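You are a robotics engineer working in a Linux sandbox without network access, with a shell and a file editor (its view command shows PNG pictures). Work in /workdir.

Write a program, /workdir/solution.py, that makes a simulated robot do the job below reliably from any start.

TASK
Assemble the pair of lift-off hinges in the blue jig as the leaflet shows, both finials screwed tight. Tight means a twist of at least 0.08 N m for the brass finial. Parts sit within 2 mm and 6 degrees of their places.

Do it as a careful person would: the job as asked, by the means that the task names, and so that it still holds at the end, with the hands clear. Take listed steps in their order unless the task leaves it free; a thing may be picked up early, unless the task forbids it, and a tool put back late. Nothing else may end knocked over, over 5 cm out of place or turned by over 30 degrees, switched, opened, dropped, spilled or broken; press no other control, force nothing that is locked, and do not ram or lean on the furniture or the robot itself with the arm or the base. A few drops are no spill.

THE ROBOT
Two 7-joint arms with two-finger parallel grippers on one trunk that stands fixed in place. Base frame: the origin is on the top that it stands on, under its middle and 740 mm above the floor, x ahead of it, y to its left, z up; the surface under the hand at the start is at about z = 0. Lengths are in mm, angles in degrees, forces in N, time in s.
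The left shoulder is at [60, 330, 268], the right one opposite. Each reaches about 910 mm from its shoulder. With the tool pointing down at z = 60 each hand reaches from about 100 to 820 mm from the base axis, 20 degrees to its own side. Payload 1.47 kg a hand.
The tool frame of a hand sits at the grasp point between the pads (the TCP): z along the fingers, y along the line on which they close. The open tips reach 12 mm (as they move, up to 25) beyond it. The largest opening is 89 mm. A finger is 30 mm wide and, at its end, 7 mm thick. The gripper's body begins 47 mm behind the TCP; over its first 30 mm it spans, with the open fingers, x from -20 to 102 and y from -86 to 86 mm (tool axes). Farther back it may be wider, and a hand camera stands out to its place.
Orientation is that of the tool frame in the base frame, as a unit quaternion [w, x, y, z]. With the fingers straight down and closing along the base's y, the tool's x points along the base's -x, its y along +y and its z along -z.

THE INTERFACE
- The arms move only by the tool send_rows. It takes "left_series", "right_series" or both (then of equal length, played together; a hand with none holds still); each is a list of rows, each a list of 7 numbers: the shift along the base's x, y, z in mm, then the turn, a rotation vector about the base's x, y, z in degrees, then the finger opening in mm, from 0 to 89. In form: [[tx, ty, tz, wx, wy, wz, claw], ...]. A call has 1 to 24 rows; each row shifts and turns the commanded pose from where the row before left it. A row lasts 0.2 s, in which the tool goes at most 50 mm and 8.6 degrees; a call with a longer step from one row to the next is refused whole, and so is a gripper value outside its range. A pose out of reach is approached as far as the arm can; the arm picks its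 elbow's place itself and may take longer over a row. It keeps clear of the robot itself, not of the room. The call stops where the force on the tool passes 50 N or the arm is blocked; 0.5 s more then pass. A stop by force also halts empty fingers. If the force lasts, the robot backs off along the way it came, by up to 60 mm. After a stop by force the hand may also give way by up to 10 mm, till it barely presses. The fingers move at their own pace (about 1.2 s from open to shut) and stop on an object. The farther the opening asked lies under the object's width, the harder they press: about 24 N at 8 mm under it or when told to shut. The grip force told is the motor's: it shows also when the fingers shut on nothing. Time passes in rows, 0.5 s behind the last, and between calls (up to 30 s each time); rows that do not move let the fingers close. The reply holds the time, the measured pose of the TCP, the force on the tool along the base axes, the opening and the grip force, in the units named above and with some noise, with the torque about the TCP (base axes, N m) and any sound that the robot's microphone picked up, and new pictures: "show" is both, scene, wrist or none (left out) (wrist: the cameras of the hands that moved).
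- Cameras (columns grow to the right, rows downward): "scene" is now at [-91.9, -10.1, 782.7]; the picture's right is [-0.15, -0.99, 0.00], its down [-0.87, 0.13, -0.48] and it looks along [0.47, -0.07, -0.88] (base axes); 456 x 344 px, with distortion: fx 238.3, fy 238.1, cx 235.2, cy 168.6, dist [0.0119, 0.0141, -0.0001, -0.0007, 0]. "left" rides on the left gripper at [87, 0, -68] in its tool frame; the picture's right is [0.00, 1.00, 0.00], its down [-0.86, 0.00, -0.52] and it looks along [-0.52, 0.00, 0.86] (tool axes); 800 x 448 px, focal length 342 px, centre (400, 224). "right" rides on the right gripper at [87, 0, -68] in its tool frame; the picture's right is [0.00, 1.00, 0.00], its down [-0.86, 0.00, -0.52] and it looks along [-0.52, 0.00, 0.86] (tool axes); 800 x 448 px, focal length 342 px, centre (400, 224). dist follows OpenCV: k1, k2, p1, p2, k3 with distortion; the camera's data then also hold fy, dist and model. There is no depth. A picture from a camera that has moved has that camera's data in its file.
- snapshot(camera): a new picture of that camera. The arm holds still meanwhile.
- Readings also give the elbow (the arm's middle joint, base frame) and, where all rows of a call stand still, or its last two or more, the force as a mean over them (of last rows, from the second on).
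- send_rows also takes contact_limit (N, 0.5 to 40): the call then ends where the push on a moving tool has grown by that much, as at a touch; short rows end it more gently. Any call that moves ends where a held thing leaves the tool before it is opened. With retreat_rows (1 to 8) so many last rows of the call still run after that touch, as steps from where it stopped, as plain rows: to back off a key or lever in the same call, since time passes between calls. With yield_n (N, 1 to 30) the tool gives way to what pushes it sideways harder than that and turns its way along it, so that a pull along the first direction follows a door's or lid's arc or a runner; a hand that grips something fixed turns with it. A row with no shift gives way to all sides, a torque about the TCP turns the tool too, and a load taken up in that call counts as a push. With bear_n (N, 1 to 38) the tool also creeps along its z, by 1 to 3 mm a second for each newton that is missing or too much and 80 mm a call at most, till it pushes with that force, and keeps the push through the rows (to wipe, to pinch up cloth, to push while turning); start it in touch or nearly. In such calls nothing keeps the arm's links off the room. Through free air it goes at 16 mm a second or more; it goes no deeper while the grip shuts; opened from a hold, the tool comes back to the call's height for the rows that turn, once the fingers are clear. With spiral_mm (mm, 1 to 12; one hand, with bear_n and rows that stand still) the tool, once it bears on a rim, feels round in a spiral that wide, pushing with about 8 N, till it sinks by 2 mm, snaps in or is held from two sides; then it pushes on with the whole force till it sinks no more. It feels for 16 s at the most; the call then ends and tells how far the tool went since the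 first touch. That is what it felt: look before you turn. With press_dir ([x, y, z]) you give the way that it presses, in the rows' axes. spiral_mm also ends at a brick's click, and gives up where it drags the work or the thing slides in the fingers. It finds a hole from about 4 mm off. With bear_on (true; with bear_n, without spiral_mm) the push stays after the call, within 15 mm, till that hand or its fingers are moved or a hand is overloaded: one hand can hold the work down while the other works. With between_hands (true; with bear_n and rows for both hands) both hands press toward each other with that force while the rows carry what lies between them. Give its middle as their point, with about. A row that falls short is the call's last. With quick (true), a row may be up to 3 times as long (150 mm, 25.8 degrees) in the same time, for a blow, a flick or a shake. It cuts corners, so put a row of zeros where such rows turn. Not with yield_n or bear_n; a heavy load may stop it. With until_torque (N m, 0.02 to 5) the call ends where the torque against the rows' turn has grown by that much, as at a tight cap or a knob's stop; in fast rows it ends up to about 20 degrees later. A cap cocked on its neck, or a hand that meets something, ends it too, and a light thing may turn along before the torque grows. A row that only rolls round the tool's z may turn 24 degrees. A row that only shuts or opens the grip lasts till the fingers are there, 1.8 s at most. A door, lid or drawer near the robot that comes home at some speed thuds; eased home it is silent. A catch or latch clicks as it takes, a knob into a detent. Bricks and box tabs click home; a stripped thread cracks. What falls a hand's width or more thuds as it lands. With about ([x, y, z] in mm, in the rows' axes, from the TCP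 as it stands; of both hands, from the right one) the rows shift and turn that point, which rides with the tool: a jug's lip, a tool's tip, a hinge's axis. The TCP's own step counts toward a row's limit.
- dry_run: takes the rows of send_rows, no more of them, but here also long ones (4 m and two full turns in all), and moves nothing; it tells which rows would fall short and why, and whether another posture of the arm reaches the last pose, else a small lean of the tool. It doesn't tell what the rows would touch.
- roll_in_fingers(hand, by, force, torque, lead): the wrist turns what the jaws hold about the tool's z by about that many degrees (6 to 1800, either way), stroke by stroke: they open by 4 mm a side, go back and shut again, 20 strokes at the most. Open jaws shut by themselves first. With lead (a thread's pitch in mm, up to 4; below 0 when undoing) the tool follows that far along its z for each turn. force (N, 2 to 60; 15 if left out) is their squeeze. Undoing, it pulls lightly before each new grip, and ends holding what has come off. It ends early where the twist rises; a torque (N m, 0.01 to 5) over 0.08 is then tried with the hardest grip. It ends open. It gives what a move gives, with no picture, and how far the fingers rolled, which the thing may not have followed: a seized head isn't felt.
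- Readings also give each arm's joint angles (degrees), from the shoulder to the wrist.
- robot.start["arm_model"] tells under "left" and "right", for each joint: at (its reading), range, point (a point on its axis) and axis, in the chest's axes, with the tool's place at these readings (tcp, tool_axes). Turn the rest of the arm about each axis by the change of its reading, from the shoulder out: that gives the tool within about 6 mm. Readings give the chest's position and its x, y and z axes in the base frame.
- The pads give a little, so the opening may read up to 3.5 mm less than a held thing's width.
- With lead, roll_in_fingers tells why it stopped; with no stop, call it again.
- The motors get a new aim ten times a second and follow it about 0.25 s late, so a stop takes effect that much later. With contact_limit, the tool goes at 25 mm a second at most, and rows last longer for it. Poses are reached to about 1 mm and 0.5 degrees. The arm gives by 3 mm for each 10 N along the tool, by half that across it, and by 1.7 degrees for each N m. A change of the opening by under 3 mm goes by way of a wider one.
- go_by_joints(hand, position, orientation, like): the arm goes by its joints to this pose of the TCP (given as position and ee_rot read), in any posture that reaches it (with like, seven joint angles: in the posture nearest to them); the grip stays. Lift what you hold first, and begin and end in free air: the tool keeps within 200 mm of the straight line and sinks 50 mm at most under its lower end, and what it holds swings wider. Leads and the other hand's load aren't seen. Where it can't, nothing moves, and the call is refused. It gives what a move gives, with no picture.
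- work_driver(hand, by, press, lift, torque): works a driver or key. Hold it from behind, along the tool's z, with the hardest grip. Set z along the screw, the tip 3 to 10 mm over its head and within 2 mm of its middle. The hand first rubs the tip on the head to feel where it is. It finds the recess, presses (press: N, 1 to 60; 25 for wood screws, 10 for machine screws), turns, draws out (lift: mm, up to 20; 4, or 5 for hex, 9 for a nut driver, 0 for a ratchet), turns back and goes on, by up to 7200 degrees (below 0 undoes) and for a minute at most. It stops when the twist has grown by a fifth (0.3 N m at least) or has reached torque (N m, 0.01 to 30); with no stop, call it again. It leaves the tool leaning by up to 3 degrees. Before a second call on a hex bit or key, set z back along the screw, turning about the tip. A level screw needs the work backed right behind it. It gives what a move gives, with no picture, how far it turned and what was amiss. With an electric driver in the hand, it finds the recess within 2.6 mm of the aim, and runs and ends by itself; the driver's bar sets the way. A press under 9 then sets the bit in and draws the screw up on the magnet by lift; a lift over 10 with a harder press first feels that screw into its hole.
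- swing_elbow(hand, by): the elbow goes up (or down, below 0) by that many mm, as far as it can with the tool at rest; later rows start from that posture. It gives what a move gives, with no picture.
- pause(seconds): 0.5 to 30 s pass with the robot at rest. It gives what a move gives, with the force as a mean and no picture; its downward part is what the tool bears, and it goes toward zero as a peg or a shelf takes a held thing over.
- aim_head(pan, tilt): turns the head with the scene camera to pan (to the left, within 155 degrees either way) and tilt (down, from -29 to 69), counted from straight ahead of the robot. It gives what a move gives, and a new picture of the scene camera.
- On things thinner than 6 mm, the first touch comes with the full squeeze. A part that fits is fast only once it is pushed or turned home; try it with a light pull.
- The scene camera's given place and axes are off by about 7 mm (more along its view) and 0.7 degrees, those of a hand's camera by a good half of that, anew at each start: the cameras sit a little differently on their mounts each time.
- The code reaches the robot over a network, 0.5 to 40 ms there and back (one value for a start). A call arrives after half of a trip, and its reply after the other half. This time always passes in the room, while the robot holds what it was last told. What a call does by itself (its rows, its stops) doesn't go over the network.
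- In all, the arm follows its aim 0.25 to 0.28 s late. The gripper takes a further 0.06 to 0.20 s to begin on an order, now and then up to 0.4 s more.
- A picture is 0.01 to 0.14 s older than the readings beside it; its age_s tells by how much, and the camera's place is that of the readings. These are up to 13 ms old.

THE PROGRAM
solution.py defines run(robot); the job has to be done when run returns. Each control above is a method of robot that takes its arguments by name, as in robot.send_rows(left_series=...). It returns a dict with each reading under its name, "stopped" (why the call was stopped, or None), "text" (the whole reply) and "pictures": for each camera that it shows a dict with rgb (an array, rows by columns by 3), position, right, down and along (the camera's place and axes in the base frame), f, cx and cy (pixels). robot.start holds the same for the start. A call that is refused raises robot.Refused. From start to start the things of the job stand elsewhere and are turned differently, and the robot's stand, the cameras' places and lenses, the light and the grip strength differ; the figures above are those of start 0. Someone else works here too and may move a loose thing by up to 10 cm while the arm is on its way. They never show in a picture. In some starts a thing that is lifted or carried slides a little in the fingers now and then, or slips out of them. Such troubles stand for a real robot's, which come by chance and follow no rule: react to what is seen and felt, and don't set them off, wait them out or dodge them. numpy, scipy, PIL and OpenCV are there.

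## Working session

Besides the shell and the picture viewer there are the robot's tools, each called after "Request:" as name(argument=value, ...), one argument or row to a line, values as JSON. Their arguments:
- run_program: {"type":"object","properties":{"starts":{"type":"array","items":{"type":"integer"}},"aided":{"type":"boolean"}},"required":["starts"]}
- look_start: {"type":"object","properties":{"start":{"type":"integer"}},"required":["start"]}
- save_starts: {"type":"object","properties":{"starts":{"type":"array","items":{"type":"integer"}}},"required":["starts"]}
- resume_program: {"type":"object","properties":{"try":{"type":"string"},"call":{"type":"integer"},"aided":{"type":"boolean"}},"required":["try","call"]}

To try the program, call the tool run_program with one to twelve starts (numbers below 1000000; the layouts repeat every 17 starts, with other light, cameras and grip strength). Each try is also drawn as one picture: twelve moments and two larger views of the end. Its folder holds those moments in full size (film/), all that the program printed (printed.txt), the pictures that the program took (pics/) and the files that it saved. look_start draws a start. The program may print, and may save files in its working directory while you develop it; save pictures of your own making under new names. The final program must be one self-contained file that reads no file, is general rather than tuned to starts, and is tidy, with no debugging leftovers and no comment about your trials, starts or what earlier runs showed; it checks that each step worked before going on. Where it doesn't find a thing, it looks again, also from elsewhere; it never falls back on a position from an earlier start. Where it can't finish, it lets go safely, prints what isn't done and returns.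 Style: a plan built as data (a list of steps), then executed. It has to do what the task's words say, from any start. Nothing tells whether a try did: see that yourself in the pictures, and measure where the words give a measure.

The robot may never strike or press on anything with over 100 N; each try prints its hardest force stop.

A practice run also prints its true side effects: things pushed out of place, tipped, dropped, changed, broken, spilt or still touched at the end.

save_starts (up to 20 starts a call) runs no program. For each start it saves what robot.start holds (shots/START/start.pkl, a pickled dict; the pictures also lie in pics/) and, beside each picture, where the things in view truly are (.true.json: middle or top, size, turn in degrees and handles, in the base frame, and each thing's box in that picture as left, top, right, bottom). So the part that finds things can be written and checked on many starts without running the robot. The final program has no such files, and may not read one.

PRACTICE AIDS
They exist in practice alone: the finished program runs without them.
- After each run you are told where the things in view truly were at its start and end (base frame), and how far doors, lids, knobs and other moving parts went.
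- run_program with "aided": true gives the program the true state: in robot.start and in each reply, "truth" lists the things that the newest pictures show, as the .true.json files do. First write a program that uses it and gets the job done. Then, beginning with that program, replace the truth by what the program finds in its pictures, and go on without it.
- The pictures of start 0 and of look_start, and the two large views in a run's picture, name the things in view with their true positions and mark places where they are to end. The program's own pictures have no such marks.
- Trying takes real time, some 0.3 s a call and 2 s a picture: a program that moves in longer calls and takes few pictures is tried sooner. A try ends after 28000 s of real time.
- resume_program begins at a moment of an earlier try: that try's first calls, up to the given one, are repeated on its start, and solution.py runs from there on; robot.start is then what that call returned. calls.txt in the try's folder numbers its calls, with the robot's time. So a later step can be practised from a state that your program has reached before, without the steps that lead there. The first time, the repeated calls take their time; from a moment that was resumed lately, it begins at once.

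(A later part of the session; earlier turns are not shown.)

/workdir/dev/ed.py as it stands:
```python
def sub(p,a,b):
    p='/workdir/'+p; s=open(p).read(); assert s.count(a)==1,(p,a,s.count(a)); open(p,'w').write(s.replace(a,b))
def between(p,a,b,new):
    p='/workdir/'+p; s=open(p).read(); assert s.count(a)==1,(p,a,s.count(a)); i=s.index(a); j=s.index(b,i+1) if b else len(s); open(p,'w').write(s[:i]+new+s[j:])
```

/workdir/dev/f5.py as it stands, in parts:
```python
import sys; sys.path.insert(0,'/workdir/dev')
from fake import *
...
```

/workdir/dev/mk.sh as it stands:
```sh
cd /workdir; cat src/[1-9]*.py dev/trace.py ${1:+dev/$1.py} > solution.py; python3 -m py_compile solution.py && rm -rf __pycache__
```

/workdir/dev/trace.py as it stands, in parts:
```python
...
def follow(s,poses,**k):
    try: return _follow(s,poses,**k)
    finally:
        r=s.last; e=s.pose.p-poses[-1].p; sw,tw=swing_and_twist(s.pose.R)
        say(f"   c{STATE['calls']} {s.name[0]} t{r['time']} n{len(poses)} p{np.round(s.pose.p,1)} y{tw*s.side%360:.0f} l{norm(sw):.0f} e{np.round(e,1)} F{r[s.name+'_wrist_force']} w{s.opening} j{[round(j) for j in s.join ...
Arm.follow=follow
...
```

```bash
cd /workdir && cat src/70*.py
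```

```text
# ---------------------------------------------------------------- both arms: getting about, and looking

# The views over one half of the patch: the point looked at from the jig, the TCP's height, its yaw and its lean.
OVERVIEW = (((-40, 300), 280, 90, 25), ((-10, 130), 175, 50, 12), ((-30, 230), 170, 135, 10),
            ((-70, 200), 280, 180, 15), ((-50, 60), 260, 215, 15), ((-20, 300), 190, 255, 20))


def viewpoint(target, R, height):
    """The tool's pose, with these axes and at this height, from which its camera looks at target."""
    sight, eye = R @ MOUNT.R @ vec(0, -0.15, 1), R @ MOUNT.p
    return Pose(R, target - eye + sight * (height + eye[2] - target[2]) / sight[2])


def hidden_share(part, eye, screens):
    points = part.pose.at(part.shape.skin[0][:30])
    return np.any([body.shape.hides(body.pose.local(points), body.pose.local(eye)) for body in screens], axis=0).mean()


class Crew:
    def __init__(self, robot, bench):
        self.robot, self.bench = robot, bench
        self.arms = [Arm(robot, name) for name in HANDS]

    def other(self, arm):
        return self.arms[arm is self.arms[0]]

    def holder(self, part):
        return next((arm for arm in self.arms if arm.load is part), None)

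    def room(self, arm, pose, enough=15.0):
        """How far the hand and its load would stay from everything else."""
        others = self.bench.obstacles(arm.load) + self.other(arm).bodies(self.other(arm).pose)[:1]
        return min(body.room(others, enough) for body in arm.bodies(pose))

    def raised(self, arm, pose):
        """The pose, lifted till hand and load pass over all that stands on the table."""
        tops = [part.heights.max() for part in self.bench.parts.values() if not self.holder(part)]
        lowest = min(body.heights.min() for body in arm.bodies(pose))
        return pose.shifted(max(max([110, *tops]) + 18 - lowest, 0) * Z)

    def route(self, arm, goal, beyond=()):
        """Rows that go up, over and down to goal, from where the arm can also reach the poses beyond; or None."""
        start, end = self.raised(arm, arm.aim), self.raised(arm, goal)
        hub, margin = vec(300, arm.side * 130, 290), min(10, self.room(arm, start) - 1)
        for vias, other_way in itertools.product(([], [Pose(start.R, hub), Pose(end.R, hub)]), (False, True)):
            legs = [start, *vias, end, goal, *beyond]
            up, over, down, further = (arm.sweep(legs[:count], other_way=other_way)
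                                       for count in (1, 2 + len(vias), 3 + len(vias), None))
            if all(self.room(arm, pose, 10) >= margin for pose in over[len(up):]) and arm.can_follow(further):
                return down
        return None

    def ready(self, arm):
        """Lifts the hand over everything; empty fingers open, out of the camera's sight."""
        above = self.raised(arm, arm.aim)
        if above.p[2] > arm.aim.p[2] + 3:
            arm.move(above, 25)
        if not arm.load and arm.claw < 85:
            arm.grip(89)

    def park(self, arm):
        """Takes the hand up and out to its side, and eases the arm there."""
        place = Pose(attitude(arm.side * 90), (280, arm.side * np.clip(430 + arm.side * self.bench.jig.p[1], 380, 520), 320))
        if norm(arm.aim.step_to(place)) > 30:
            self.ready(arm)
            arm.follow(self.route(arm, place) or arm.sweep([arm.aim.shifted(max(300 - arm.aim.p[2], 0) * Z)]))
        if norm(arm.aim.step_to(place)) > 30 or np.abs(np.subtract(arm.joints, EASY_JOINTS)).max() > 60:
            arm.unwind(place)

    def reach_for(self, options):
        """Goes to the first of the options (arm, goal, poses beyond, ...) that can be reached, and returns it."""
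        for option in itertools.islice(options, 40):
            arm, goal, beyond = option[:3]
            if not self.other(arm).load:
                self.park(self.other(arm))
            rows = self.route(arm, goal, beyond)
            if rows:
                return rows, option
        raise Stuck("no arm finds a way there")

    def scene(self):
        """Pictures of the head's camera: as it stands, and then turned to other sides."""
        yield View(self.robot.snapshot(camera="scene")["pictures"]["scene"], Calibration())
        for pan in (0, 25, -25):
            yield View(self.robot.aim_head(pan=pan, tilt=58)["pictures"]["scene"], Calibration())

    def overview(self, veer=0.0):
        views = []
        for arm in self.arms:
            self.park(self.other(arm))
            self.ready(arm)
            for (x, y), height, yaw, lean in OVERVIEW:
                pose = viewpoint(self.bench.jig.at((x, y * arm.side, 10)), attitude((yaw - veer) * arm.side, lean), height)
                rows = self.route(arm, pose.shifted(max(200 - norm(arm.wrist(pose)[:2]), 0) * X))
                if rows:
                    arm.follow(rows)
                    views.append(arm.look())
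        return views

    def look_round(self, part, count=3):
        """Near views of the place where the part is thought to be, from different sides."""
        target, known = part.middle, self.bench.known(part)
        arm = min(self.arms, key=lambda arm: norm(arm.wrist(Pose(DOWN, target))) + 0.1 * norm(arm.aim.p - target))
        self.ready(arm)
        options, views = [], []
        for yaw, lean, height in itertools.product(range(0, 360, 30), (-15, 0, 20), (100, 165, 230)):
            pose = viewpoint(target, attitude(yaw, lean), height)
            eye = pose.at(MOUNT.p)
            cost = arm.strain(pose) + abs(norm(eye - target) - 150) / 120 + 2 * hidden_share(part, eye, known)
            options.append((cost, pose, eye - target))

        def rank(option):
            return option[0] + sum(max(2 - angle_between(option[2], view.camera.p - target) / 22, 0) for view in views)

        for _ in range(count):
            rows, _ = self.reach_for((arm, pose, []) for _, pose, _ in sorted(options, key=rank) if self.room(arm, pose) >= 15)
            arm.follow(rows)
            views.append(arm.look())
        return views

    def side_poses(self, holder):
        """Poses from which the other hand sees a held part, best along the line on which the fingers shut."""
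        arm, part, options = self.other(holder), holder.load, []
        screens = [body for body in self.bench.known(part) if body.gap(part.middle) < 120] + holder.bodies(holder.pose)[:1]
        own_sight = unit(holder.pose.at(MOUNT.p) - part.middle)
        for bearing, slope, roll, distance in itertools.product(range(0, 360, 20), (45, 60), range(0, 360, 45), (140, 180)):
            R = turn(Z, bearing) @ turn(Y, slope) @ attitude(roll)
            pose = Pose(R, part.middle - R @ (55, 0, distance))
            cost, eye = arm.strain(pose), pose.at(MOUNT.p)
            if cost < 1.2:
                sight = unit(eye - part.middle)
                cost += 3 * hidden_share(part, eye, screens) + (sight @ own_sight) ** 2 - 0.6 * abs(sight @ holder.pose.R[:, 1])
                options.append((cost + distance / 200 + 0.2 * part.failures * RANDOM.random(), pose))
        return (pose for _, pose in sorted(options, key=lambda option: option[0]) if self.room(arm, pose, 18) >= 18)

    def side_view(self, holder):
        arm = self.other(holder)
        self.ready(arm)
        arm.follow(self.reach_for((arm, pose, []) for pose in self.side_poses(holder))[0])
        view = arm.look()
        self.park(arm)
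        return view

    def find(self, part):
        """Looks for a part where it was last, then round there, then all over the patch."""
        part.sure = self.find_near(part, 130)
        for veer in (0, 25):
            if not part.sure and self.bench.recognise(part, self.overview(veer), [], part.middle, 1000):
                part.sure = self.find_near(part, 40)
        if not part.sure:
            raise Trouble(f"the {part.name} is nowhere to be seen")

    def find_near(self, part, reach):
        views, guesses = self.look_round(part), [part.pose]
        if norm((part.pose.p - part.goal.p)[:2]) < 30:
            aside = self.bench.measure_hinge(part.side, views, [part])
            guesses += [part.goal.shifted(aside + height * Z) for height in range(0, min(part.entry, 18) + 1, 4)]
        if norm((part.pose.p - part.store.p)[:2]) < 30 and not part.scatter:
            guesses.append(part.store)
        return self.bench.recognise(part, views, guesses, part.middle, reach)
```

```bash
cd /workdir && cat src/80*.py
```

```text
# ---------------------------------------------------------------- handling the parts

TIGHT = 0.12                                    # N m, with a margin over the twist that is asked for
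DETOUR = {FIT: 0, PASS: 3, STAND: 6, SHIFT: 10, PUSH: 10}
IN_FINGERS = (3, 0.1, 0.05, 0.1, 0.05, 0.1)     # the slack of a part that has not slid, in the tool's axes
SLID = (5, 0.3, 5, 1, 10, 1)


def pads(width):
    """The middle of the pads' ends, in the tool's axes."""
    return Pose(None, (0, 0, tip_reach(width) - 8))


def settled(planned, seen, width):
    """A hold as shutting fingers leave it: centred and squared by them, and otherwise as seen."""
    slide = pads(width).step_to(seen @ planned.inv() @ pads(width)) * (1, 0, 1, 0, 1, 0)
    return pads(width).nudged(slide) @ pads(width).inv() @ planned


class Job:
    def __init__(self, robot):
        self.robot, self.bench = robot, Bench()
        self.crew = Crew(robot, self.bench)

    # Taking hold

    def station_poses(self, arm, part, hold):
        """The tool's poses that put a part so held in its place, with the fingers astride the plates; the best first."""
        tools = [part.goal @ Pose(turn(Z, spin)) @ hold.inv() for spin in ((0,) if "leaf" in part.kind else (90, 270))]
        return sorted(tools, key=arm.strain)

    def ways_to_take(self, part, grasps, others):
        """The ranks, arms and grasps that there is room for; the best first."""
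        options, ways = [], []
        for grasp in grasps:
            rank = DETOUR[grasp.use] + 4 * part.fumbles[grasp.use] + grasp.cost + 0.4 * part.failures * RANDOM.random()
            ranks = [(rank + arm.strain(grasp.tool) + norm(arm.wrist(grasp.tool)) / 500
                      + (grasp.use == FIT and arm.strain(self.station_poses(arm, part, grasp.hold)[0])), arm)
                     for arm in self.crew.arms]
            options.append((min(rank for rank, _ in ranks), ranks, grasp))
        for _, ranks, grasp in sorted(options, key=lambda option: option[0]):
            room = len(ways) < 60 and grasp.room(part, others)
            ways += [(rank + 5 / room, arm, grasp) for rank, arm in ranks if room]
        return sorted(ways, key=lambda way: way[0])

    def approach(self, part, worst):
        """Brings a hand over the best grasp. Returns the arm and the grasp."""
        others = self.bench.obstacles(part)
        ways = self.ways_to_take(part, [grasp for grasp in useful_grasps(part) if grasp.use <= worst], others)
        if worst == PUSH and (not ways or ways[0][0] > DETOUR[SHIFT] + 2):
            ways += self.ways_to_take(part, TightSpot(part, others).grasps(self.crew.arms), others)
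        ways.sort(key=lambda way: way[0])
        part.fumbles.update(grasp.use for _, _, grasp in ways[:1])
        rows, (arm, _, _, grasp) = self.crew.reach_for((arm, grasp.above(HOVER), [grasp.tool], grasp) for _, arm, grasp in ways)
        arm.grip(grasp.opening)
        arm.go(rows)
        return arm, grasp

    def look_again(self, arm, part):
        """Checks from above a part that it is still there. Returns the small move that the picture adds to its pose."""
        view, known = arm.look(), self.bench.known(part)
        if view.sees(part.pose.at(part.shape.skin[0]), known).mean() < 0.4:
            return Pose()
        seen = Search(part.kind, [view], known, part.middle).confirm(part.pose, FLAT)
        if seen.merit < 0.35 or norm(seen.middle - part.middle) > 4:
            raise Trouble(f"the {part.name} is not where it was")
        return seen.pose @ part.pose.inv()

    def take(self, part, worst=PUSH):
        """Shuts a hand on the part where it lies, or pushes it to where that can be done. Returns the arm."""
        arm, grasp = self.approach(part, worst)
        part.sure, change = False, self.look_again(arm, part)
        grasp.tool, part.pose = Pose(grasp.tool.R, change.at(grasp.tool.p)), change @ grasp.part_pose
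        hand = Body("hand", hand_shape(round(grasp.width)), grasp.above(-3))
        grazing = grasp.use in (PASS, STAND, SHIFT) and hand.room([self.bench.table, *self.bench.fixtures]) < -0.5
        arm.creep(grasp.above(18), 0.8)
        arm.creep(grasp.above(6), 0.4)
        if arm.feel(grasp.above(-4 * grazing), 6, 1.5):
            if arm.pose.p[2] > grasp.tool.p[2] + 4:
                raise Trouble(f"the fingers met something on their way to the {part.name}")
            arm.move(arm.aim.shifted(0.6 * (tip_reach(grasp.width) - tip_reach(grasp.opening)) * Z))
        if grasp.use == PUSH:
            arm.feel(arm.aim.shifted(grasp.stroke), 12, 3)
            part.pose = part.pose.shifted(arm.pose.p - grasp.tool.p)
            arm.move(arm.aim.shifted(-4 * unit(grasp.stroke)))
        else:
            self.clasp(arm, part, grasp)
        if grasp.use == FIT:
            self.check_hold(arm, [arm.look()])
        return arm

    def clasp(self, arm, part, grasp):
        arm.grip(0)
        if not max(1.5, grasp.width - 4) < arm.opening < grasp.width + 2.5:
            arm.grip(grasp.opening)
            raise Trouble(f"the fingers did not shut on the {part.name} as they should")
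        arm.load, arm.use, arm.hold = part, grasp.use, settled(grasp.hold, arm.pose.inv() @ part.pose, grasp.width)

    def lift(self, arm):
        """Raises the hand, and draws what it has just taken out of what that stood in."""
        if arm.feel(arm.aim.shifted(35 * Z), 20, 5):
            self.let_go(arm)
            raise Trouble("the part does not come free")

    def pick_up(self, part):
        self.lift(self.take(part))
        part.fumbles.clear()

    def let_go(self, arm):
        arm.load = None
        arm.grip(arm.opening + 14)

    def fit_hold(self, arm, views, slack, slide=(0, 0, 0)):
        """The held part fitted to pictures, the first of them by its own hand, from a slide (x, z, tilt) on."""
        tool, (x, z, tilt) = views[0].tool, slide
        pivot = tool @ pads(arm.opening)
        slid = pivot.nudged(vec(x, 0, z, 0, tilt, 0))
        body = arm.load.moved(slid @ pivot.inv() @ tool @ arm.hold, slack, slid)
        hand = Body("hand", hand_shape(round(arm.opening), False), tool)
        fit([body], views, (6, 4, 2, 2), [hand], spacing=1.5, depth_slack=4)
        return body

    def check_hold(self, arm, views):
        """Finds how the part lies in the fingers. Its own hand's picture tells enough only if it has not slid."""
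        best = self.fit_hold(arm, views, SLID if views[1:] else IN_FINGERS)
        for scale in (1, 2, 3) if views[1:] else ():
            for slide in scale * np.array(list(itertools.product((0, -3, 3), (0, 3), (0, -4, 4))))[1:]:
                best = max(best, self.fit_hold(arm, views, SLID, slide), key=lambda body: body.support + 0.02 * (body is best))
            if best.support > 0.6:
                break
        if best.support > 0.4:
            arm.hold = views[0].tool.inv() @ best.pose
            arm.load.pose = arm.pose @ arm.hold
        arm.hold_view = views[0]
        return best

    # Turning a part upright

    def meetings(self, giver, taker):
        """Poses for both hands, and the taker's spin, at which a long part can change hands; the best first."""
        part, options = giver.load, []
        in_hand = axes_from(giver.hold.R[:, 2], Z)
        for x, swing, slope in itertools.product((300, 350), (0, 20, -20, 40, -40), (45, 30, 60)):
            R = axes_from(turn(Z, swing) @ turn(X, taker.side * (slope - 90)) @ Z, -Z) @ in_hand.T
            tool = Pose(R, vec(x, 0, 225) - R @ giver.hold.at(part.shape.middle))
            for spin in (0, 180) if "leaf" in part.kind else range(0, 360, 45):
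                grip = tool_from_above(part.kind, spin)
                taking = tool @ giver.hold @ grip
                rank = (giver.strain(tool) + taker.strain(taking) + ("leaf" in part.kind) * spin / 400
                        + taker.strain(self.station_poses(taker, part, grip.inv())[0]))
                options.append((rank + 0.2 * part.failures * RANDOM.random(), tool, taking, grip))
        for _, tool, taking, grip in sorted(options, key=lambda option: option[0]):
            hand = Body("hand", hand_shape(25), taking)
            if self.crew.room(giver, tool) >= 15 and hand.room(giver.bodies(tool)[:1] + self.bench.obstacles(part)) >= 12:
                if taker.can_follow(taker.sweep([taking.nudged(vec(0, 0, -90, 0, 0, 0)), taking])):
                    yield giver, tool, [], grip

    def hand_over(self, giver):
        """The other hand takes the part by its upper end."""
        part, taker = giver.load, self.crew.other(giver)
        self.crew.park(taker)
        part.fumbles[PASS] += 1
        rows, (_, _, _, grip) = self.crew.reach_for(self.meetings(giver, taker))
        giver.go(rows)

        def behind(distance):
            return (part.pose @ grip).nudged(vec(0, 0, -distance, 0, 0, 0))

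        width = FROM_ABOVE[part.kind][2]
        taker.grip(width + 21)
        taker.go(self.crew.reach_for([(taker, behind(100), [behind(0)])])[0])
        try:
            views = [giver.look(), taker.look()]
            self.check_hold(giver, views)
            giver.grip(0)
            taker.move(behind(50), 15)
            self.check_hold(giver, [giver.look(), taker.look(), views[1]])
            giver.grip(0)
            taker.creep(behind(30), 0.8)
            taker.creep(behind(0))
            self.clasp(taker, part, Grasp(FIT, behind(0), part.pose, width, 0))
        except Trouble:
            taker.move(taker.aim.nudged(vec(0, 0, -70, 0, 0, 0)), 15)
            raise
        self.let_go(giver)
        giver.move(giver.aim.nudged(vec(0, 0, -60, 0, 0, 0)), 12)
        self.check_hold(taker, [taker.look(), giver.look()])
        self.crew.park(giver)

    def laid_down(self, arm):
        """The load, turned to rest on the table as far as the hand can lean for it, with its middle over the origin."""
        part, axis = arm.load, arm.load.pose.R[:, 2]
        upright = arm.use in (FIT, STAND) or part.kind == "ring" or part.kind == "finial" and axis[2] > 0.9
        spin = to_rotvec(rotation_between(axis, Z * np.sign(axis[2] + (arm.use != SHIFT)) if upright else axis * (1, 1, 0)))
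        for share in (1, 0.8, 0.6, 0.4, 0.2, 0):
            R = from_rotvec(share * spin) @ part.pose.R
            if (R @ arm.hold.R.T)[2, 2] < -0.45:
                break
        resting = part.moved(Pose(R, -R @ part.shape.middle))
        return part.moved(resting.pose.shifted(-min(body.heights.min() for body in arm.bodies(resting.pose @ arm.hold.inv())) * Z))

    def free_places(self, arm):
        """Tool poses that set the load down on the table with room to take it again; the best first."""
        part, bench, resting = arm.load, self.bench, self.laid_down(arm)
        others = bench.obstacles(part) + bench.hinges()
        grasps = sorted(useful_grasps(resting), key=lambda grasp: DETOUR[grasp.use] + grasp.cost)
        grasps = list(itertools.islice((grasp for grasp in grasps if grasp.room(resting, [])), 3))
        spots = bench.jig.p * (1, 1, 0) + [(x, y, 0) for x in range(-200, 151, 25) for y in range(-400, 401, 25)]
        spare = np.min([body.gap(spots + 10 * Z) for body in others], axis=0) - np.ptp(part.shape.bounds, axis=0).max() / 2
        costs = [25 / np.clip(clear, 1, 60) + norm(spot - part.middle) / 600 for spot, clear in zip(spots, spare)]
        options = []
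        for i, yaw in itertools.product([i for i in np.argsort(costs)[:60] if spare[i] > 18], range(0, 360, 30)):
            move = Pose(turn(Z, yaw), spots[i])
            later = min((taker.strain(move @ grasp.tool) for grasp in grasps for taker in self.crew.arms), default=0)
            options.append((costs[i] + arm.strain(move @ resting.pose @ arm.hold.inv()) + later, move))
        for _, move in sorted(options, key=lambda option: option[0]):
            tool, body = move @ resting.pose @ arm.hold.inv(), part.moved(move @ resting.pose)
            again = (Grasp(grasp.use, move @ grasp.tool, body.pose, grasp.width, 0) for grasp in grasps)
            if Body("hand", hand_shape(round(arm.opening + 14)), tool).room(others) >= 10:
                if not grasps or any(grasp.room(body, others) > 6 for grasp in again):
                    yield arm, tool.shifted(25 * Z), [tool]

    def set_down(self, arm):
        part = arm.load
        rows, (_, above, _) = self.crew.reach_for(self.free_places(arm))
        arm.go(rows)
        arm.feel(above.shifted(-19 * Z), 3, 4) or arm.feel(above.shifted(-35 * Z), 2.5, 1)
        self.let_go(arm)
        arm.feel(arm.aim.shifted(35 * Z), 7, 5)
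        part.sure = False

    def fetch(self, part):
        """Gets the part into a hand, held for assembly; or returns None if it turns out to be in its place."""
        for _ in range(10):
            arm = self.crew.holder(part)
            if arm is None:
                if not part.sure:
                    self.crew.find(part)
                if self.in_place(part):
                    return None
                self.pick_up(part)
            elif arm.use == FIT:
                return arm
            elif arm.use == PASS and part.fumbles[PASS] < 2:
                self.hand_over(arm)
            else:
                self.set_down(arm)
        raise Trouble(f"the {part.name} cannot be taken as assembly needs it")

    # Assembly

    def in_place(self, part):
        aside, above, angle = part.off_goal()
        return aside < 2.5 and -2.5 < above < (6 if part.kind == "finial" else 2.5) and angle < 6

    def carry_to_station(self, arm):
        """Brings the part over its place. Returns the tool's pose that would put it there, and how far aside the hinge is."""
        part, others = arm.load, self.bench.obstacles(arm.load)
        tools = [tool for tool in self.station_poses(arm, part, arm.hold) if arm.bodies(tool.shifted(Z))[0].room(others) > 0.5]
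        rows, (_, _, (tool,)) = self.crew.reach_for((arm, tool.shifted((part.entry + 30) * Z), [tool]) for tool in tools)
        goal = tool @ arm.hold
        arm.go(rows)
        views = [arm.look()]
        if part.misses or drift(part.moved(views[0].tool @ arm.hold), views[0], arm.hold_view) > 0.8:
            side_view = self.crew.side_view(arm)
            arm.grip(0)
            views = [arm.look(), side_view]
        self.check_hold(arm, views)
        aside = self.bench.measure_hinge(part.side, views, [part, *arm.bodies(arm.pose)[:1]])
        return goal @ arm.hold.inv(), aside + turn(Z, 137 * part.misses) @ X * min(0.5 * part.misses, 1.5)

    def lower(self, arm, tool, aside):
        """Lowers the part onto its place till it rests. Tells how far short of it that is."""
        part, entering = arm.load, tool.shifted(aside + arm.load.entry * Z)
        past_plate = -3 * part.side * self.bench.jig.R[:, 1] * (part.kind in ("ring", "door leaf"))
        arm.creep(entering.shifted(17 * Z + past_plate), 0.8)
        arm.creep(entering.shifted(7 * Z + past_plate), 0.4)
        arm.creep(entering.shifted(3 * Z), 0.4)
        if part.kind == "finial":
            arm.feel(entering.shifted(-8 * Z), 5, 1)
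        elif not arm.feel(entering.shifted(-8 * Z), 10, 2):
            arm.feel(tool.shifted(-0.5 * Z), 10, 3)
        return arm.pose.p[2] - tool.p[2]

    def withdraw(self, arm):
        part = arm.load
        part.misses += 1
        self.lift(arm)
        raise Trouble(f"the {part.name} does not enter")

    def seat(self, part):
        arm = self.fetch(part)
        if arm:
            short = self.lower(arm, *self.carry_to_station(arm))
            if short > 12:
                self.withdraw(arm)
            self.let_go(arm)
            part.sure = False
            arm.move(arm.aim.shifted(65 * Z), 15)
            views = [arm.look()]
            goal = part.goal.shifted(self.bench.measure_hinge(part.side, views, [part]))
            seen = Search(part.kind, views, self.bench.known(part), part.middle).confirm(goal, (0.3, 0.3, 3, 0.1, 0.1, 1))
            part.pose = seen.pose
            if seen.merit < CONVINCING or not self.in_place(part):
                self.crew.find(part)
        if not self.in_place(part):
            raise Trouble(f"the {part.name} is not in its place")
        part.done = True

    def screw(self, part):
        arm = self.fetch(part)
        if arm:
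            short = self.lower(arm, *self.carry_to_station(arm))
            if not 1 < short < 7:
                self.withdraw(arm)
        else:
            arm = self.take(part, FIT)
        arm.load, part.sure = None, False
        for _ in range(4):
            arm.read(self.robot.roll_in_fingers(hand=arm.name, by=720, lead=1.1, torque=TIGHT))
            arm.aim, arm.claw = arm.pose, arm.opening
            if arm.stopped:
                break
        tight = "rose to the torque" in (arm.stopped or "")
        arm.move(arm.aim.shifted(45 * Z), 15)
        self.crew.find(part)
        if not (tight and self.in_place(part) and part.off_goal()[1] < 2):
            raise Trouble(f"the {part.name} is not tight")
        part.done = True

    def check(self, frame):
        """Measures what shows of a finished hinge."""
        shown = [part for part in self.bench.parts.values() if part.side == frame.side and part.kind != "pin"]
        views = self.crew.look_round(self.bench.parts["ring", frame.side])
        bodies = [part.moved(part.pose, (1, 1, 1, 1, 1, 2)) for part in shown]
        fit(bodies, views, (6, 4, 2, 2), self.bench.fixtures[:1], spacing=1.5)
        for part, body in zip(shown, bodies):
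            part.pose, part.support = body.pose, body.support
        for part in shown:
            aside, above, angle = part.off_goal()
            if max(aside, abs(above)) > 2 or angle > 6:
                raise Trouble(f"the {part.name} is off its place")

    # Preparation

    def survey(self):
        crew, bench = self.crew, self.bench
        for arm in crew.arms:
            crew.park(arm)
        scene = next((view for view in crew.scene() if bench.glimpse_jig(view)), None)
        if scene is None:
            raise Trouble("the jig is nowhere to be seen")
        views = crew.overview()
        bench.measure_fixtures(views)
        bench.measure_leaflet(views, scene)
        bench.list_parts(views)

    def in_the_way(self, part):
        """Tells whether a loose part lies against another, or where the hinges leave too little room to take it."""
        bench, hinges = self.bench, self.bench.hinges()
        later = [body for body in bench.obstacles(part) if not isinstance(body, Part) or body.kind in LOOSE] + hinges
        rooms = (grasp.room(part, later) for _, _, grasp in self.ways_to_take(part, useful_grasps(part), later)[:10])
        return part.room(hinges + [other for other in bench.parts.values() if other is not part]) < 8 or max(rooms, default=0) < 3

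    def make_room(self, part):
        for _ in range(5):
            if self.crew.holder(part):
                self.set_down(self.crew.holder(part))
            if not part.sure:
                self.crew.find(part)
            if not self.in_the_way(part) or part.failures > 3 and part.room(self.bench.hinges()) > 3:
                return
            self.pick_up(part)
        raise Trouble(f"the {part.name} stays in the way")

    def attempt(self, step, *parts):
        """Does a step, trying anew after trouble. Tells whether it worked."""
        stuck = False
        for count in range(8):
            try:
                for arm in self.crew.arms * stuck:
                    self.crew.park(arm)
                if count % 3 == 2 and parts and not self.crew.holder(parts[0]):
                    self.bench.review(self.crew.overview())
                getattr(self, step)(*parts)
                return True
            except (Trouble, self.robot.Refused) as trouble:
                print(f"{step}: {trouble}")
                stuck = isinstance(trouble, Stuck)
                for part in parts:
                    part.sure, part.failures = False, part.failures + 1
        return False

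    def leave(self):
        """Puts down what a hand still holds, and takes both hands clear."""
        for arm in sorted(self.crew.arms, key=lambda arm: bool(arm.load)):
            if arm.load:
                self.set_down(arm)
            self.crew.park(arm)


SIDES = (1, -1)
PLAN = [("survey",)]
PLAN += [("make_room", (kind, side)) for kind in LOOSE for side in SIDES]
PLAN += [("seat", (kind, side)) for kind in ("frame leaf", "pin", "ring", "door leaf") for side in SIDES]
PLAN += [("screw", ("finial", side)) for side in SIDES]
PLAN += [("check", ("frame leaf", side)) for side in SIDES]


def run(robot):
    job = Job(robot)
    for number, (step, *keys) in enumerate(PLAN):
        if not job.attempt(step, *(job.bench.parts[key] for key in keys)):
            print("Not done:", ", ".join(" ".join([step, *(name_of(*key) for key in keys)]) for step, *keys in PLAN[number:]))
            break
    job.attempt("leave")
```

```bash
cd /workdir && python3 - <<'E'
import sys; sys.path.insert(0,'/workdir/dev')
from ed import *
sub('dev/trace.py',"if not a.startswith(('left','right','chest','head','time','text','pictures','truth','stopped'))} or '')","if not a.startswith(('left','right','chest','head','time','text','pictures','truth','stop'))} or '')")
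E
ls runs | tail -8; ls runs/027* ; cat src/30*.py | head -5
```

```text
024_start13
024_start2
025_start10
026_start0
027_start0
027_start10
027_start13
027_start2
runs/027_start0:
calls.txt
film
film.png
log.pkl
pics
printed.txt
solution.py
trace.txt

runs/027_start10:
calls.txt
film
film.png
log.pkl
pics
printed.txt
solution.py
trace.txt

runs/027_start13:
calls.txt
film
film.png
log.pkl
pics
printed.txt
solution.py
trace.txt

runs/027_start2:
calls.txt
film
film.png
log.pkl
pics
printed.txt
solution.py
trace.txt


# ---------------------------------------------------------------- pictures, and fitting shapes to them

MOUNT = Pose(turn(Z, 90) @ turn(X, -31.14), (86.69, 0, -67.91))   # a hand camera's design place on the tool
```

```bash
cd /workdir && cat src/30*.py src/40*.py
```

```text
# ---------------------------------------------------------------- pictures, and fitting shapes to them

MOUNT = Pose(turn(Z, 90) @ turn(X, -31.14), (86.69, 0, -67.91))   # a hand camera's design place on the tool


class Calibration:
    """What a camera's given pose is off by: on its mount, and as a shift against the arm's own readings."""

    def __init__(self):
        self.mount = np.zeros(6)
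        self.shift = np.zeros(3)


class View:
    """One picture with its camera."""

    def __init__(self, picture, calibration, opening=None):
        self.rgb = np.asarray(picture["rgb"])
        axes = np.column_stack([picture["right"], picture["down"], picture["along"]])
        self.given = Pose(Rotation.from_matrix(axes).as_matrix(), picture["position"])
        self.focal = vec(picture["f"], picture.get("fy", picture["f"]))
        self.centre = vec(picture["cx"], picture["cy"]) - 0.5
        self.size = vec(*self.rgb.shape[1::-1])
        self.calibration = calibration
        self.opening = opening

    @property
    def camera(self):
        return self.given.nudged(self.calibration.mount).shifted(self.calibration.shift)

    @property
    def tool(self):
        """Where the hand that bears the camera stood."""
        return (self.given @ MOUNT.inv()).shifted(self.calibration.shift)

    def features(self):
        """Brightness and two colour differences, in which edges are sought."""
        tone = (self.rgb.astype(np.float32) / 255 + 0.01) ** 0.6
        red, green, blue = tone[..., 0], tone[..., 1], tone[..., 2]
        return np.dstack([cv2.GaussianBlur(tone.mean(axis=2), (0, 0), 0.6),
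                          cv2.GaussianBlur(red - blue, (0, 0), 1.0) * 0.6,
                          cv2.GaussianBlur(green - (red + blue) / 2, (0, 0), 1.0) * 0.6])

    def patches(self, level):
        """For each patch of 4 x 4 pixels, the point behind it at this height."""
        return self.on_level(np.stack(np.meshgrid(*(np.arange(1.5, size, 4) for size in self.size)), -1), level)

    def uncovered(self, bodies, level=0.0):
        points = self.patches(level)
        return self.sees(points.reshape(-1, 3), bodies, 0).reshape(points.shape[:2])

    def colours(self):
        """For each colour, how well each pixel fits it, from -1 to 1. The table top serves as white balance."""
        red, green, blue = np.moveaxis(np.log(cv2.GaussianBlur(self.rgb.astype(np.float32), (0, 0), 0.8) + 4), -1, 0)
        tones, floor = np.dstack([blue - red, green - (red + blue) / 2, green]), self.patches(0)
        table = (np.abs(floor[..., 0] - 275) < 145) & (np.abs(floor[..., 1]) < 600) & self.uncovered([])
        cool, yellow, light = np.moveaxis(tones - np.median(tones[2::4, 2::4][table | ~table.any()], axis=0), -1, 0)
        grey = np.minimum((cool - 0.18) / 0.07, (0.7 - cool) / 0.1)
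        warm_or_glaring = np.maximum((-cool - 0.15) / 0.15, (light - 0.7) / 0.2)
        fits = {"steel": np.minimum(grey, (light + 0.5) / 0.2), "paper": np.minimum(grey + 0.5, (light - 0.3) / 0.1),
                "brass": np.minimum((yellow - 0.16) / 0.06, warm_or_glaring), "blue": (cool - 0.8) / 0.15}
        return {name: np.clip(values, -1, 1).astype(np.float16) for name, values in fits.items()}

    def evidence(self, colour, free):
        """The fit to a colour on the free patches, and 0 elsewhere."""
        free = cv2.erode(free.astype(np.uint8), np.ones((3, 3), np.uint8), borderValue=0)
        return self.colours[colour] * cv2.resize(free, self.rgb.shape[1::-1], interpolation=cv2.INTER_NEAREST)

    def pick(self, image, points):
        column, row = np.moveaxis(np.clip(self.project(points) + 0.5, 0, self.size - 1).astype(int), -1, 0)
        return image[row, column].astype(np.float32)

    def project(self, points):
        q = self.camera.local(points)
        return q[..., :2] / np.maximum(q[..., 2:], 1.0) * self.focal + self.centre

    def rays(self, pixels):
        flat = (np.asarray(pixels, float) - self.centre) / self.focal
        return unit(np.concatenate([flat, np.ones(flat.shape[:-1] + (1,))], -1) @ self.camera.R.T)

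    def on_level(self, pixels, z):
        """Where the rays through these pixels meet the height z."""
        rays, eye = self.rays(pixels), self.camera.p
        return eye + rays * ((z - eye[2]) / np.minimum(rays[..., 2:], -0.05))

    def sees(self, points, others=(), margin=6):
        """Which points are in the picture, and hidden neither by the fingers nor by the other bodies."""
        camera, pixels = self.camera, self.project(points)
        seen = (camera.local(points)[:, 2] > 25) & np.all((pixels > margin) & (pixels < self.size - margin), axis=1)
        screens = [(body.shape, body.pose, -0.2) for body in others]
        if self.opening is not None:
            screens.append((hand_shape(round(self.opening), False), self.tool, -0.3))
        for shape, pose, swell in screens:
            if seen.any():
                seen[seen] = ~shape.hides(pose.local(points[seen]), pose.local(camera.p), swell)
        return seen

    def find_edges(self, pixels, normals, reach):
        """For each pixel, the offset along its normal to the likeliest edge, and that edge's contrast."""
        steps = np.arange(-reach - 1, reach + 1.01, 0.5)
        profile = 0
        for aside in (-1.5, 0, 1.5):
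            start = pixels + aside * normals[:, ::-1] * (-1, 1)
            at = (start[:, None] + steps[None, :, None] * normals[:, None]).astype(np.float32)
            profile = profile + cv2.remap(self.features, at[..., 0], at[..., 1], cv2.INTER_CUBIC,
                                          borderMode=cv2.BORDER_REPLICATE) / 3
        slope, steps = np.linalg.norm(profile[:, 2:] - profile[:, :-2], axis=2), steps[1:-1]
        inner = slope[:, 1:-1]
        peaks = (inner > slope[:, :-2]) & (inner >= slope[:, 2:])
        merit = peaks * np.sqrt(inner) * np.exp(-0.5 * (steps[1:-1] / (0.6 * reach)) ** 2)
        best, row = merit.argmax(axis=1) + 1, np.arange(len(pixels))
        before, peak, after = slope[row, best - 1], slope[row, best], slope[row, best + 1]
        found = merit.max(axis=1) > 0
        offset = steps[best] + 0.25 * (before - after) / np.minimum(before - 2 * peak + after, -1e-9)
        return offset * found, peak * found


FREE = (20, 20, 20, 20, 20, 20)
FLAT = (10, 10, 0.01, 0.01, 0.01, 10)
RESTING = (10, 10, 0.05, 0.01, 0.01, 10)


class Body:
    """A shape at a place. A fit may move it by slack: three lengths and three angles in the axes of a pivot."""

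    def __init__(self, kind, shape, pose, slack=FREE, pivot=None):
        self.kind, self.shape, self.pose, self.slack = kind, shape, pose, vec(*slack)
        self.pivot = pose.inv() @ (pivot or pose)
        self.support = 0.0       # the share of its visible outline that the last fit found edges for
        self.cover = 0.0         # how much of its colour the pictures show inside its silhouette
        self.merit = 0.0         # how well edges and colour together bear out its pose

    @property
    def middle(self):
        return self.pose.at(self.shape.middle)

    @property
    def heights(self):
        return self.pose.at(self.shape.probes)[:, 2]

    def gap(self, points):
        return self.shape.distance(self.pose.local(points))

    def moved(self, pose, slack=FREE, pivot=None):
        return Body(self.kind, self.shape, pose, slack, pivot)

    def room(self, others, enough=15.0):
        """How far it stays from the nearest of the other bodies, up to enough."""
        least = enough
        for other in others:
            if other.gap(self.middle) - norm(np.ptp(self.shape.bounds, axis=0)) / 2 < least:
                for a, b in ((self, other), (other, self)):
                    points, (lo, hi) = (b.pose.inv() @ a.pose).at(a.shape.probes), b.shape.bounds
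                    points = points[np.all((points > lo - enough) & (points < hi + enough), axis=1)]
                    least = min(least, b.shape.distance(points).min(initial=least))
        return least


def visible_outline(body, view, others, spacing):
    """The points of a body's outline that show in a view, their pixels, and the outline's normals there."""
    camera = view.camera
    points, tangents = body.shape.outline(body.pose.local(camera.p), spacing)
    points, tangents = body.pose.at(points), tangents @ body.pose.R.T
    pixels = view.project(points)
    along = view.project(points + 0.1 * tangents) - pixels
    across_view = np.linalg.norm(along, axis=1) * camera.local(points)[:, 2] > 0.02 * view.focal[0]
    seen = across_view & view.sees(points, [body, *others])
    return points[seen], pixels[seen], unit(along[seen])[:, ::-1] * (1, -1)


def drift(body, view, earlier):
    """How far, in pixels, the edges of a body have gone up or down between two pictures from the same place."""
    _, pixels, normals = visible_outline(body, view, [], 0.7)
    level = np.abs(normals[:, 1]) > 0.6
    if level.sum() < 4:
        return math.inf
    offsets, contrasts = zip(*(picture.find_edges(pixels[level], normals[level], 5) for picture in (view, earlier)))
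    contrast = np.min(contrasts, axis=0) + 1e-4
    return np.quantile(np.abs(np.subtract(*offsets)), 0.5, weights=(contrast / (contrast + 0.024)) ** 2, method="inverted_cdf")


def fit(bodies, views, reaches=(6, 4, 2, 2), others=(), calibrations=(), spacing=2.0, depth_slack=0.001):
    """Moves the bodies, and corrects the given calibrations, till outlines lie on the pictures' edges.

    With depth_slack, a body may look as large in each view as if it were that much nearer or farther.
    """
    slack = np.concatenate([body.slack for body in bodies] + [(3, 3, 3, 0.5, 0.5, 0.5)] * len(calibrations)
                           + [[depth_slack] * len(views)])
    size, stiffness, degree = len(slack), 1 / slack ** 2, math.pi / 180
    starts = [body.pose @ body.pivot for body in bodies]
    for reach in reaches:
        pivots = [body.pose @ body.pivot for body in bodies]
        rows, facts = [np.zeros((0, size))], [np.zeros((0, 4))]
        for (k, view), (i, body) in itertools.product(enumerate(views), enumerate(bodies)):
            points, pixels, normals = visible_outline(body, view, [b for b in (*bodies, *others) if b is not body], spacing)
            if len(points) < 4:
                continue
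            offset, contrast = view.find_edges(pixels, normals, reach)
            camera, q = view.camera, view.camera.local(points)
            gain = (np.c_[normals, -(normals * q[:, :2]).sum(axis=1) / q[:, 2]] * view.focal[0] / q[:, 2:]) @ camera.R.T
            row = np.zeros((len(points), size))
            row[:, 6 * i:6 * i + 6] = np.c_[gain @ pivots[i].R, np.cross(points - pivots[i].p, gain) @ pivots[i].R * degree]
            row[:, -1 - k] = gain @ unit(points.mean(axis=0) - camera.p)
            if view.calibration in calibrations:
                at = 6 * (len(bodies) + calibrations.index(view.calibration))
                row[:, at:at + 6] = -np.c_[gain @ camera.R, np.cross(points - camera.p, gain) @ camera.R * degree]
            rows.append(row)
            facts.append(np.c_[offset, contrast, np.linalg.norm(gain, axis=1), np.full(len(row), i)])
        rows, (offset, contrast, scale, owner) = np.vstack(rows), np.vstack(facts).T
        moved = np.concatenate([start.step_to(pivot) for start, pivot in zip(starts, pivots)]
                               + [calibration.mount for calibration in calibrations] + [np.zeros(len(views))])
        trust, step = (contrast / (contrast + 0.024)) ** 2 * (contrast > 0.006), np.zeros(size)
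        for softness in np.geomspace(0.6 * reach, 0.2 * reach, 8):
            weight = trust / (1 + ((offset - rows @ step) / softness) ** 2)
            normal = rows.T @ (rows * weight[:, None]) + np.diag(stiffness)
            step = np.linalg.solve(normal, rows.T @ (weight * offset) - stiffness * moved)
        for i, body in enumerate(bodies):
            body.pose = pivots[i].nudged(step[6 * i:6 * i + 6]) @ body.pivot.inv()
        for i, calibration in enumerate(calibrations, len(bodies)):
            calibration.mount = calibration.mount + step[6 * i:6 * i + 6]
    hit = np.clip(contrast / 0.02 - 0.25, 0, 1) * np.exp(-0.5 * (offset - rows @ step) ** 2 / (0.5 + (0.22 * scale) ** 2))
    for i, body in enumerate(bodies):
        body.support = hit[owner == i].sum() / max((owner == i).sum(), 12)


# ---------------------------------------------------------------- finding things by colour and outline

class Search:
    """Looks for a kind of thing in some views, past the bodies that are already known."""

    def __init__(self, kind, views, known, spot=None):
        self.kind, self.shape = kind, SHAPES[kind]
        self.near = [] if spot is None else [body for body in known if body.gap(spot) < 90]
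        if spot is not None:
            views = [view for view in views if view.sees(spot[None])[0]]
            views = sorted(views, key=lambda view: norm(view.camera.p - spot))[:5]
        self.views, self.maps = views, []
        for view in views:
            free = view.uncovered([body for body in known if body.kind not in FIXTURES])
            if self.near:
                free &= view.uncovered([body for body in self.near if body.kind in FIXTURES], spot[2] + 4)
            self.maps.append(view.evidence(COLOURS[kind], free))

    def spots(self, lo, hi, cell=3.0):
        """The middles of the patches between two corners on whose colour the views agree, largest first."""
        grid = np.stack(np.meshgrid(*(np.arange(a, b + 1, step) for a, b, step in zip(lo, hi, (cell, cell, 2 * cell))),
                                    indexing="ij"), -1)
        votes = [view.pick(image, grid) for view, image in zip(self.views, self.maps)]
        agreed = np.sum(votes, axis=0) / (np.count_nonzero(votes, axis=0) + 0.7 * (len(votes) > 1) + 1e-3)
        plan = cv2.morphologyEx((agreed.max(axis=2) > 0.45).astype(np.uint8), cv2.MORPH_CLOSE, np.ones((3, 3), np.uint8))
        count, labels, stats, _ = cv2.connectedComponentsWithStats(plan)
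        least = 0.2 * np.prod(np.sort(np.diff(self.shape.bounds, axis=0)[0])[1:]) / cell ** 2
        weight = np.maximum(agreed - 0.3, 0) ** 2
        return [np.average(grid[labels == i].reshape(-1, 3), axis=0, weights=weight[labels == i].ravel())
                for i in 1 + np.argsort(-stats[1:, cv2.CC_STAT_AREA]) if stats[i, cv2.CC_STAT_AREA] >= least]

    def cover(self, turns, middles):
        """For many poses at once: the colour evidence inside the silhouettes, and their size."""
        points, areas = self.shape.skin
        points = (points - self.shape.middle) @ turns.transpose(0, 2, 1) + middles[:, None]
        areas = areas @ turns.transpose(0, 2, 1)
        total, size = np.zeros((2, len(turns)))
        for view, image in zip(self.views, self.maps):
            values, sight = view.pick(image, points), (view.camera.p - middles) / 250
            seen = np.maximum(areas @ (sight / (sight ** 2).sum(axis=1, keepdims=True) ** 1.5)[:, :, None], 0)[..., 0]
            total, size = total + (values * seen).sum(axis=1), size + (np.abs(values) * seen).sum(axis=1)
        return total - size * 0.03 * np.maximum(-points[..., 2].min(axis=1), 0), size

    def climb(self, turns, middles, spread, keep=12):
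        """Improves the best of these poses by random steps; spread is their first size along and about the base's axes."""
        best = np.argsort(-self.cover(turns, middles)[0])[:keep]
        turns, middles = turns[best], middles[best]
        for scale in np.geomspace(1, 0.15, 16):
            steps = RANDOM.normal(size=(len(turns), 24, 6)) * spread * scale
            steps *= RANDOM.random(steps.shape) < 0.45
            steps[:, 0] = 0
            turns = from_rotvec(steps[..., 3:].reshape(-1, 3)) @ np.repeat(turns, 24, axis=0)
            middles = (middles[:, None] + steps[..., :3]).reshape(-1, 3)
            scores = self.cover(turns, middles)[0].reshape(-1, 24)
            best = (scores.argmax(axis=1) + 24 * np.arange(len(scores)))[np.argsort(-scores.max(axis=1))]
            turns, middles = turns[best], middles[best]
        return [Pose(R, middle - R @ self.shape.middle) for R, middle in zip(turns, middles)]

    def standing(self, middle, reach, yaws, axes):
        """Likely poses of a big thing that stands on the table within reach of middle, turned by up to yaws."""
        offsets = RANDOM.uniform(-1, 1, (1500, 3)) * (*reach, 0)
        turns = from_rotvec(np.outer(RANDOM.uniform(-yaws, yaws, 1500), Z)) @ axes
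        return self.climb(turns, middle + offsets, vec(*np.multiply(reach, 0.15), 0, 0, 0, 0.2 * yaws), 5)

    def judge(self, pose, reaches=(4, 2, 2), slack=FREE):
        """The thing fitted to the edges from this pose on, with a merit that is near 1 where it really lies."""
        body = Body(self.kind, self.shape, pose, slack, Pose(None, pose.at(self.shape.middle)))
        fit([body], self.views, reaches, self.near, spacing=1.5)
        (total,), (size,) = self.cover(body.pose.R[None], body.middle[None])
        body.merit, body.cover = body.support * (3 + total / (size + 0.01)) / 4, max(total, size / 2)
        return body

    def confirm(self, pose, slack):
        """The same for a pose that is expected. Upright steel mirrors what is round it, so its edges alone count."""
        body = self.judge(pose, (7, 4, 2, 2), slack)
        if COLOURS[self.kind] == "steel" and pose.R[2, 2] ** 2 > 0.5:
            body.merit = 0.85 * body.support
        return body

    def level_under(self, points):
        """The height of the table, or of the highest top of a fixture, that is under one of the points."""
        tops = [hi[2] + 0.7 for body in self.near if body.kind in FIXTURES for lo, hi in body.shape.boxes
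                if np.all((body.pose.local(points) > (*lo[:2], hi[2] - 4)) & (body.pose.local(points) < (*hi[:2], 99)), axis=1).any()]
        return max(tops, default=0)

    def at_rest(self, body):
        """A round part fitted anew as standing, and as lying, squarely on what is under it."""
        for axis in (Z, body.pose.R[:, 2] * (1, 1, 0) + 0.01 * X):
            R = axes_from(axis, X)
            pose = Pose(R, body.middle - R @ self.shape.middle)
            points = pose.at(self.shape.probes)
            foot = points[points[:, 2] < points[:, 2].min() + 0.5]
            drop = foot[:, 2].min() - self.level_under((foot + foot.mean(axis=0)) / 2)
            if abs(drop) < 5:
                yield self.judge(pose.shifted(-drop * Z), slack=RESTING)

    def part_at(self, spot):
        """The likeliest way in which a part lies at this spot."""
        span, middle = np.ptp(self.shape.bounds, axis=0).max(), self.shape.middle
        turns = Rotation.random(1500, RANDOM).as_matrix()
        middles = spot + RANDOM.normal(size=(1500, 3)) * (1 + span / 40)
        poses = self.climb(turns, middles, vec(*[2 + span / 20] * 3, 18, 18, 18))
        flips = [turn(axis, 180) for axis in {"ring": (), "pin": (), "finial": (X,)}.get(self.kind, (X, Y, Z))]
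        poses[1:1] = [poses[0] @ Pose(flip, middle - flip @ middle) for flip in flips]
        axes, distinct = [0, 2] if "leaf" in self.kind else [2], []
        for pose in poses:
            if all(max(angle_between(pose.R[:, i], other.R[:, i]) for i in axes) > 25 for other in distinct):
                distinct.append(pose)
        bodies = [self.judge(pose, (3 + span // 12, 3 + span // 30, 3, 2, 2)) for pose in distinct[:6]]
        if self.kind == "finial":
            bodies = [body for body in bodies if body.pose.R[2, 2] > -0.5] or bodies
        resting = [] if "leaf" in self.kind else [rest for body in bodies for rest in self.at_rest(body)]
        for body in bodies + resting:
            body.merit *= np.clip(1.3 + 0.2 * min(body.room(self.near, 1), body.heights.min()), 0.3, 1)
        return max(bodies + resting, key=lambda body: body.merit * body.cover * (1.15 if body in resting else 1))
```

```bash
cd /workdir && cat runs/027_start10/printed.txt; cat runs/027_start2/printed.txt; grep -n "^   c\(47[5-9]\|48[0-9]\|49[0-3]\) " runs/027_start10/trace.txt | sed "s/{'stops so far.*//" | cut -c1-230
```

```text
[c63] make_room: no arm finds a way there
[c139] make_room: the fingers did not shut on the right door leaf as they should
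[c302] seat: the right ring has slipped out of the right hand
[c413] seat: the right door leaf has slipped out of the right hand
[c487] seat: the part does not come free
[c622] screw: no arm finds a way there
calls 740 pictures 146 real 1068 cpu 172
[c90] make_room: the right finial has slipped out of the right hand
[c132] make_room: no arm finds a way there
[c144] make_room: no arm finds a way there
[c525] screw: the right finial has slipped out of the right hand
[c646] check: the right finial is off its place
calls 659 pictures 124 real 976 cpu 173
589:   c476 r t704.4 n17 p[ 280.9 -399.5  319. ] y90 l0 e[ 0.9  0.8 -1. ] F[0.0, 0.4, 0.3] w88.9 j[24, -57, -24, 140, -20, 94, -81]  
590:   c478 l t706.0 n1 p[279.2 462.5 319.9] y90 l0 e[-0.8  2.8 -0.1] F[-0.1, 0.8, -0.4] w43.7 j[13, -52, -27, 137, -21, 92, -95]  
591:   c479 l t709.7 n16 p[262.2  -7.   92.3] y133 l13 e[-2.5  0.6 -4.2] F[-0.3, 1.1, -0.6] w43.7 j[7, -11, 56, 154, 9, 21, 8]  
593:   c480 view 93
595:   c481 l t711.8 n6 p[263.2  -5.5  67.8] y133 l13 e[-2.4  1.3 -1.8] F[0.1, 0.6, -0.5] w43.7 j[-2, -5, 63, 155, -5, 15, 18] 7  
596:   c482 l t713.0 n3 p[265.5  -6.5  57.4] y133 l13 e[-0.5 -0.1 -0.2] F[-0.6, 1.4, 0.1] w43.7 j[-8, 1, 66, 154, -24, 14, 32] 7  
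597:   c483 l t715.0 n7 p[266.9  -5.7  51.3] y132 l13 e[0.6 0.4 3.7] F[-0.4, 0.6, -0.3] w43.7 j[-7, 4, 62, 153, -33, 15, 38] 6 TOUCH 
598:   c484 l t715.8 n1 p[267.1  -5.7  51.3] y132 l13 e[ 0.2  0.  -0.7] F[-0.5, -0.3, 0.3] w43.7 j[-7, 4, 62, 153, -33, 14, 38]  
600:   c485 l t717.1 n1 p[268.8  -4.8  53.5] y132 l13 e[1.9 0.9 1.5] F[-0.4, 10.8, 19.0] w31.4 j[-7, 4, 63, 153, -31, 16, 37]  
601:   c486 l t718.0 n7 p[267.7  -9.4  57.1] y132 l13 e[  0.8  -3.7 -29.9] F[-5.6, 5.5, 20.7] w20.4 j[-8, 3, 65, 153, -27, 15, 33] 20 stopped in row 2 (left hand): the force on the tool passed its limit at 50 N (the readings are f
602:   c487 l t719.6 n1 p[267.6  -8.9  56.8] y132 l13 e[-0.1  0.5 -0.3] F[-0.4, -0.4, -0.3] w34.3 j[-8, 3, 65, 153, -27, 15, 33]  
604:   c488 l t721.1 n4 p[267.   -5.6 153.7] y132 l13 e[-0.7  3.8 -3. ] F[0.4, 0.3, 0.0] w34.3 j[13, -23, 49, 150, 20, 36, -2]  
605:   c489 l t723.0 n1 p[267.3  -5.6 153.7] y132 l13 e[-0.4  3.8 -3. ] F[0.2, 1.2, 0.3] w88.7 j[13, -23, 49, 150, 20, 36, -2]  
606:   c491 l t726.2 n13 p[240.9 402.  278.4] y91 l25 e[ 0.8  7.  -1.6] F[-0.7, 0.1, -0.1] w88.7 j[14, -65, -39, 147, -10, 93, -94]  
607:   c492 view 94
```

```bash
cd /workdir && f(){ grep -n "" runs/$1/trace.txt | sed "s/{'stops so far.*//" | sed -n "$2" | sed 's/ F\[[^]]*\]//; s/  */ /g' | cut -c1-190; }; grep -n "no arm finds" runs/027_start10/trace.txt runs/027_start2/trace.txt
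```

```text
runs/027_start10/trace.txt:79:!! make_room: no arm finds a way there
runs/027_start10/trace.txt:762:!! screw: no arm finds a way there
runs/027_start2/trace.txt:151:!! make_room: no arm finds a way there
runs/027_start2/trace.txt:165:!! make_room: no arm finds a way there
```

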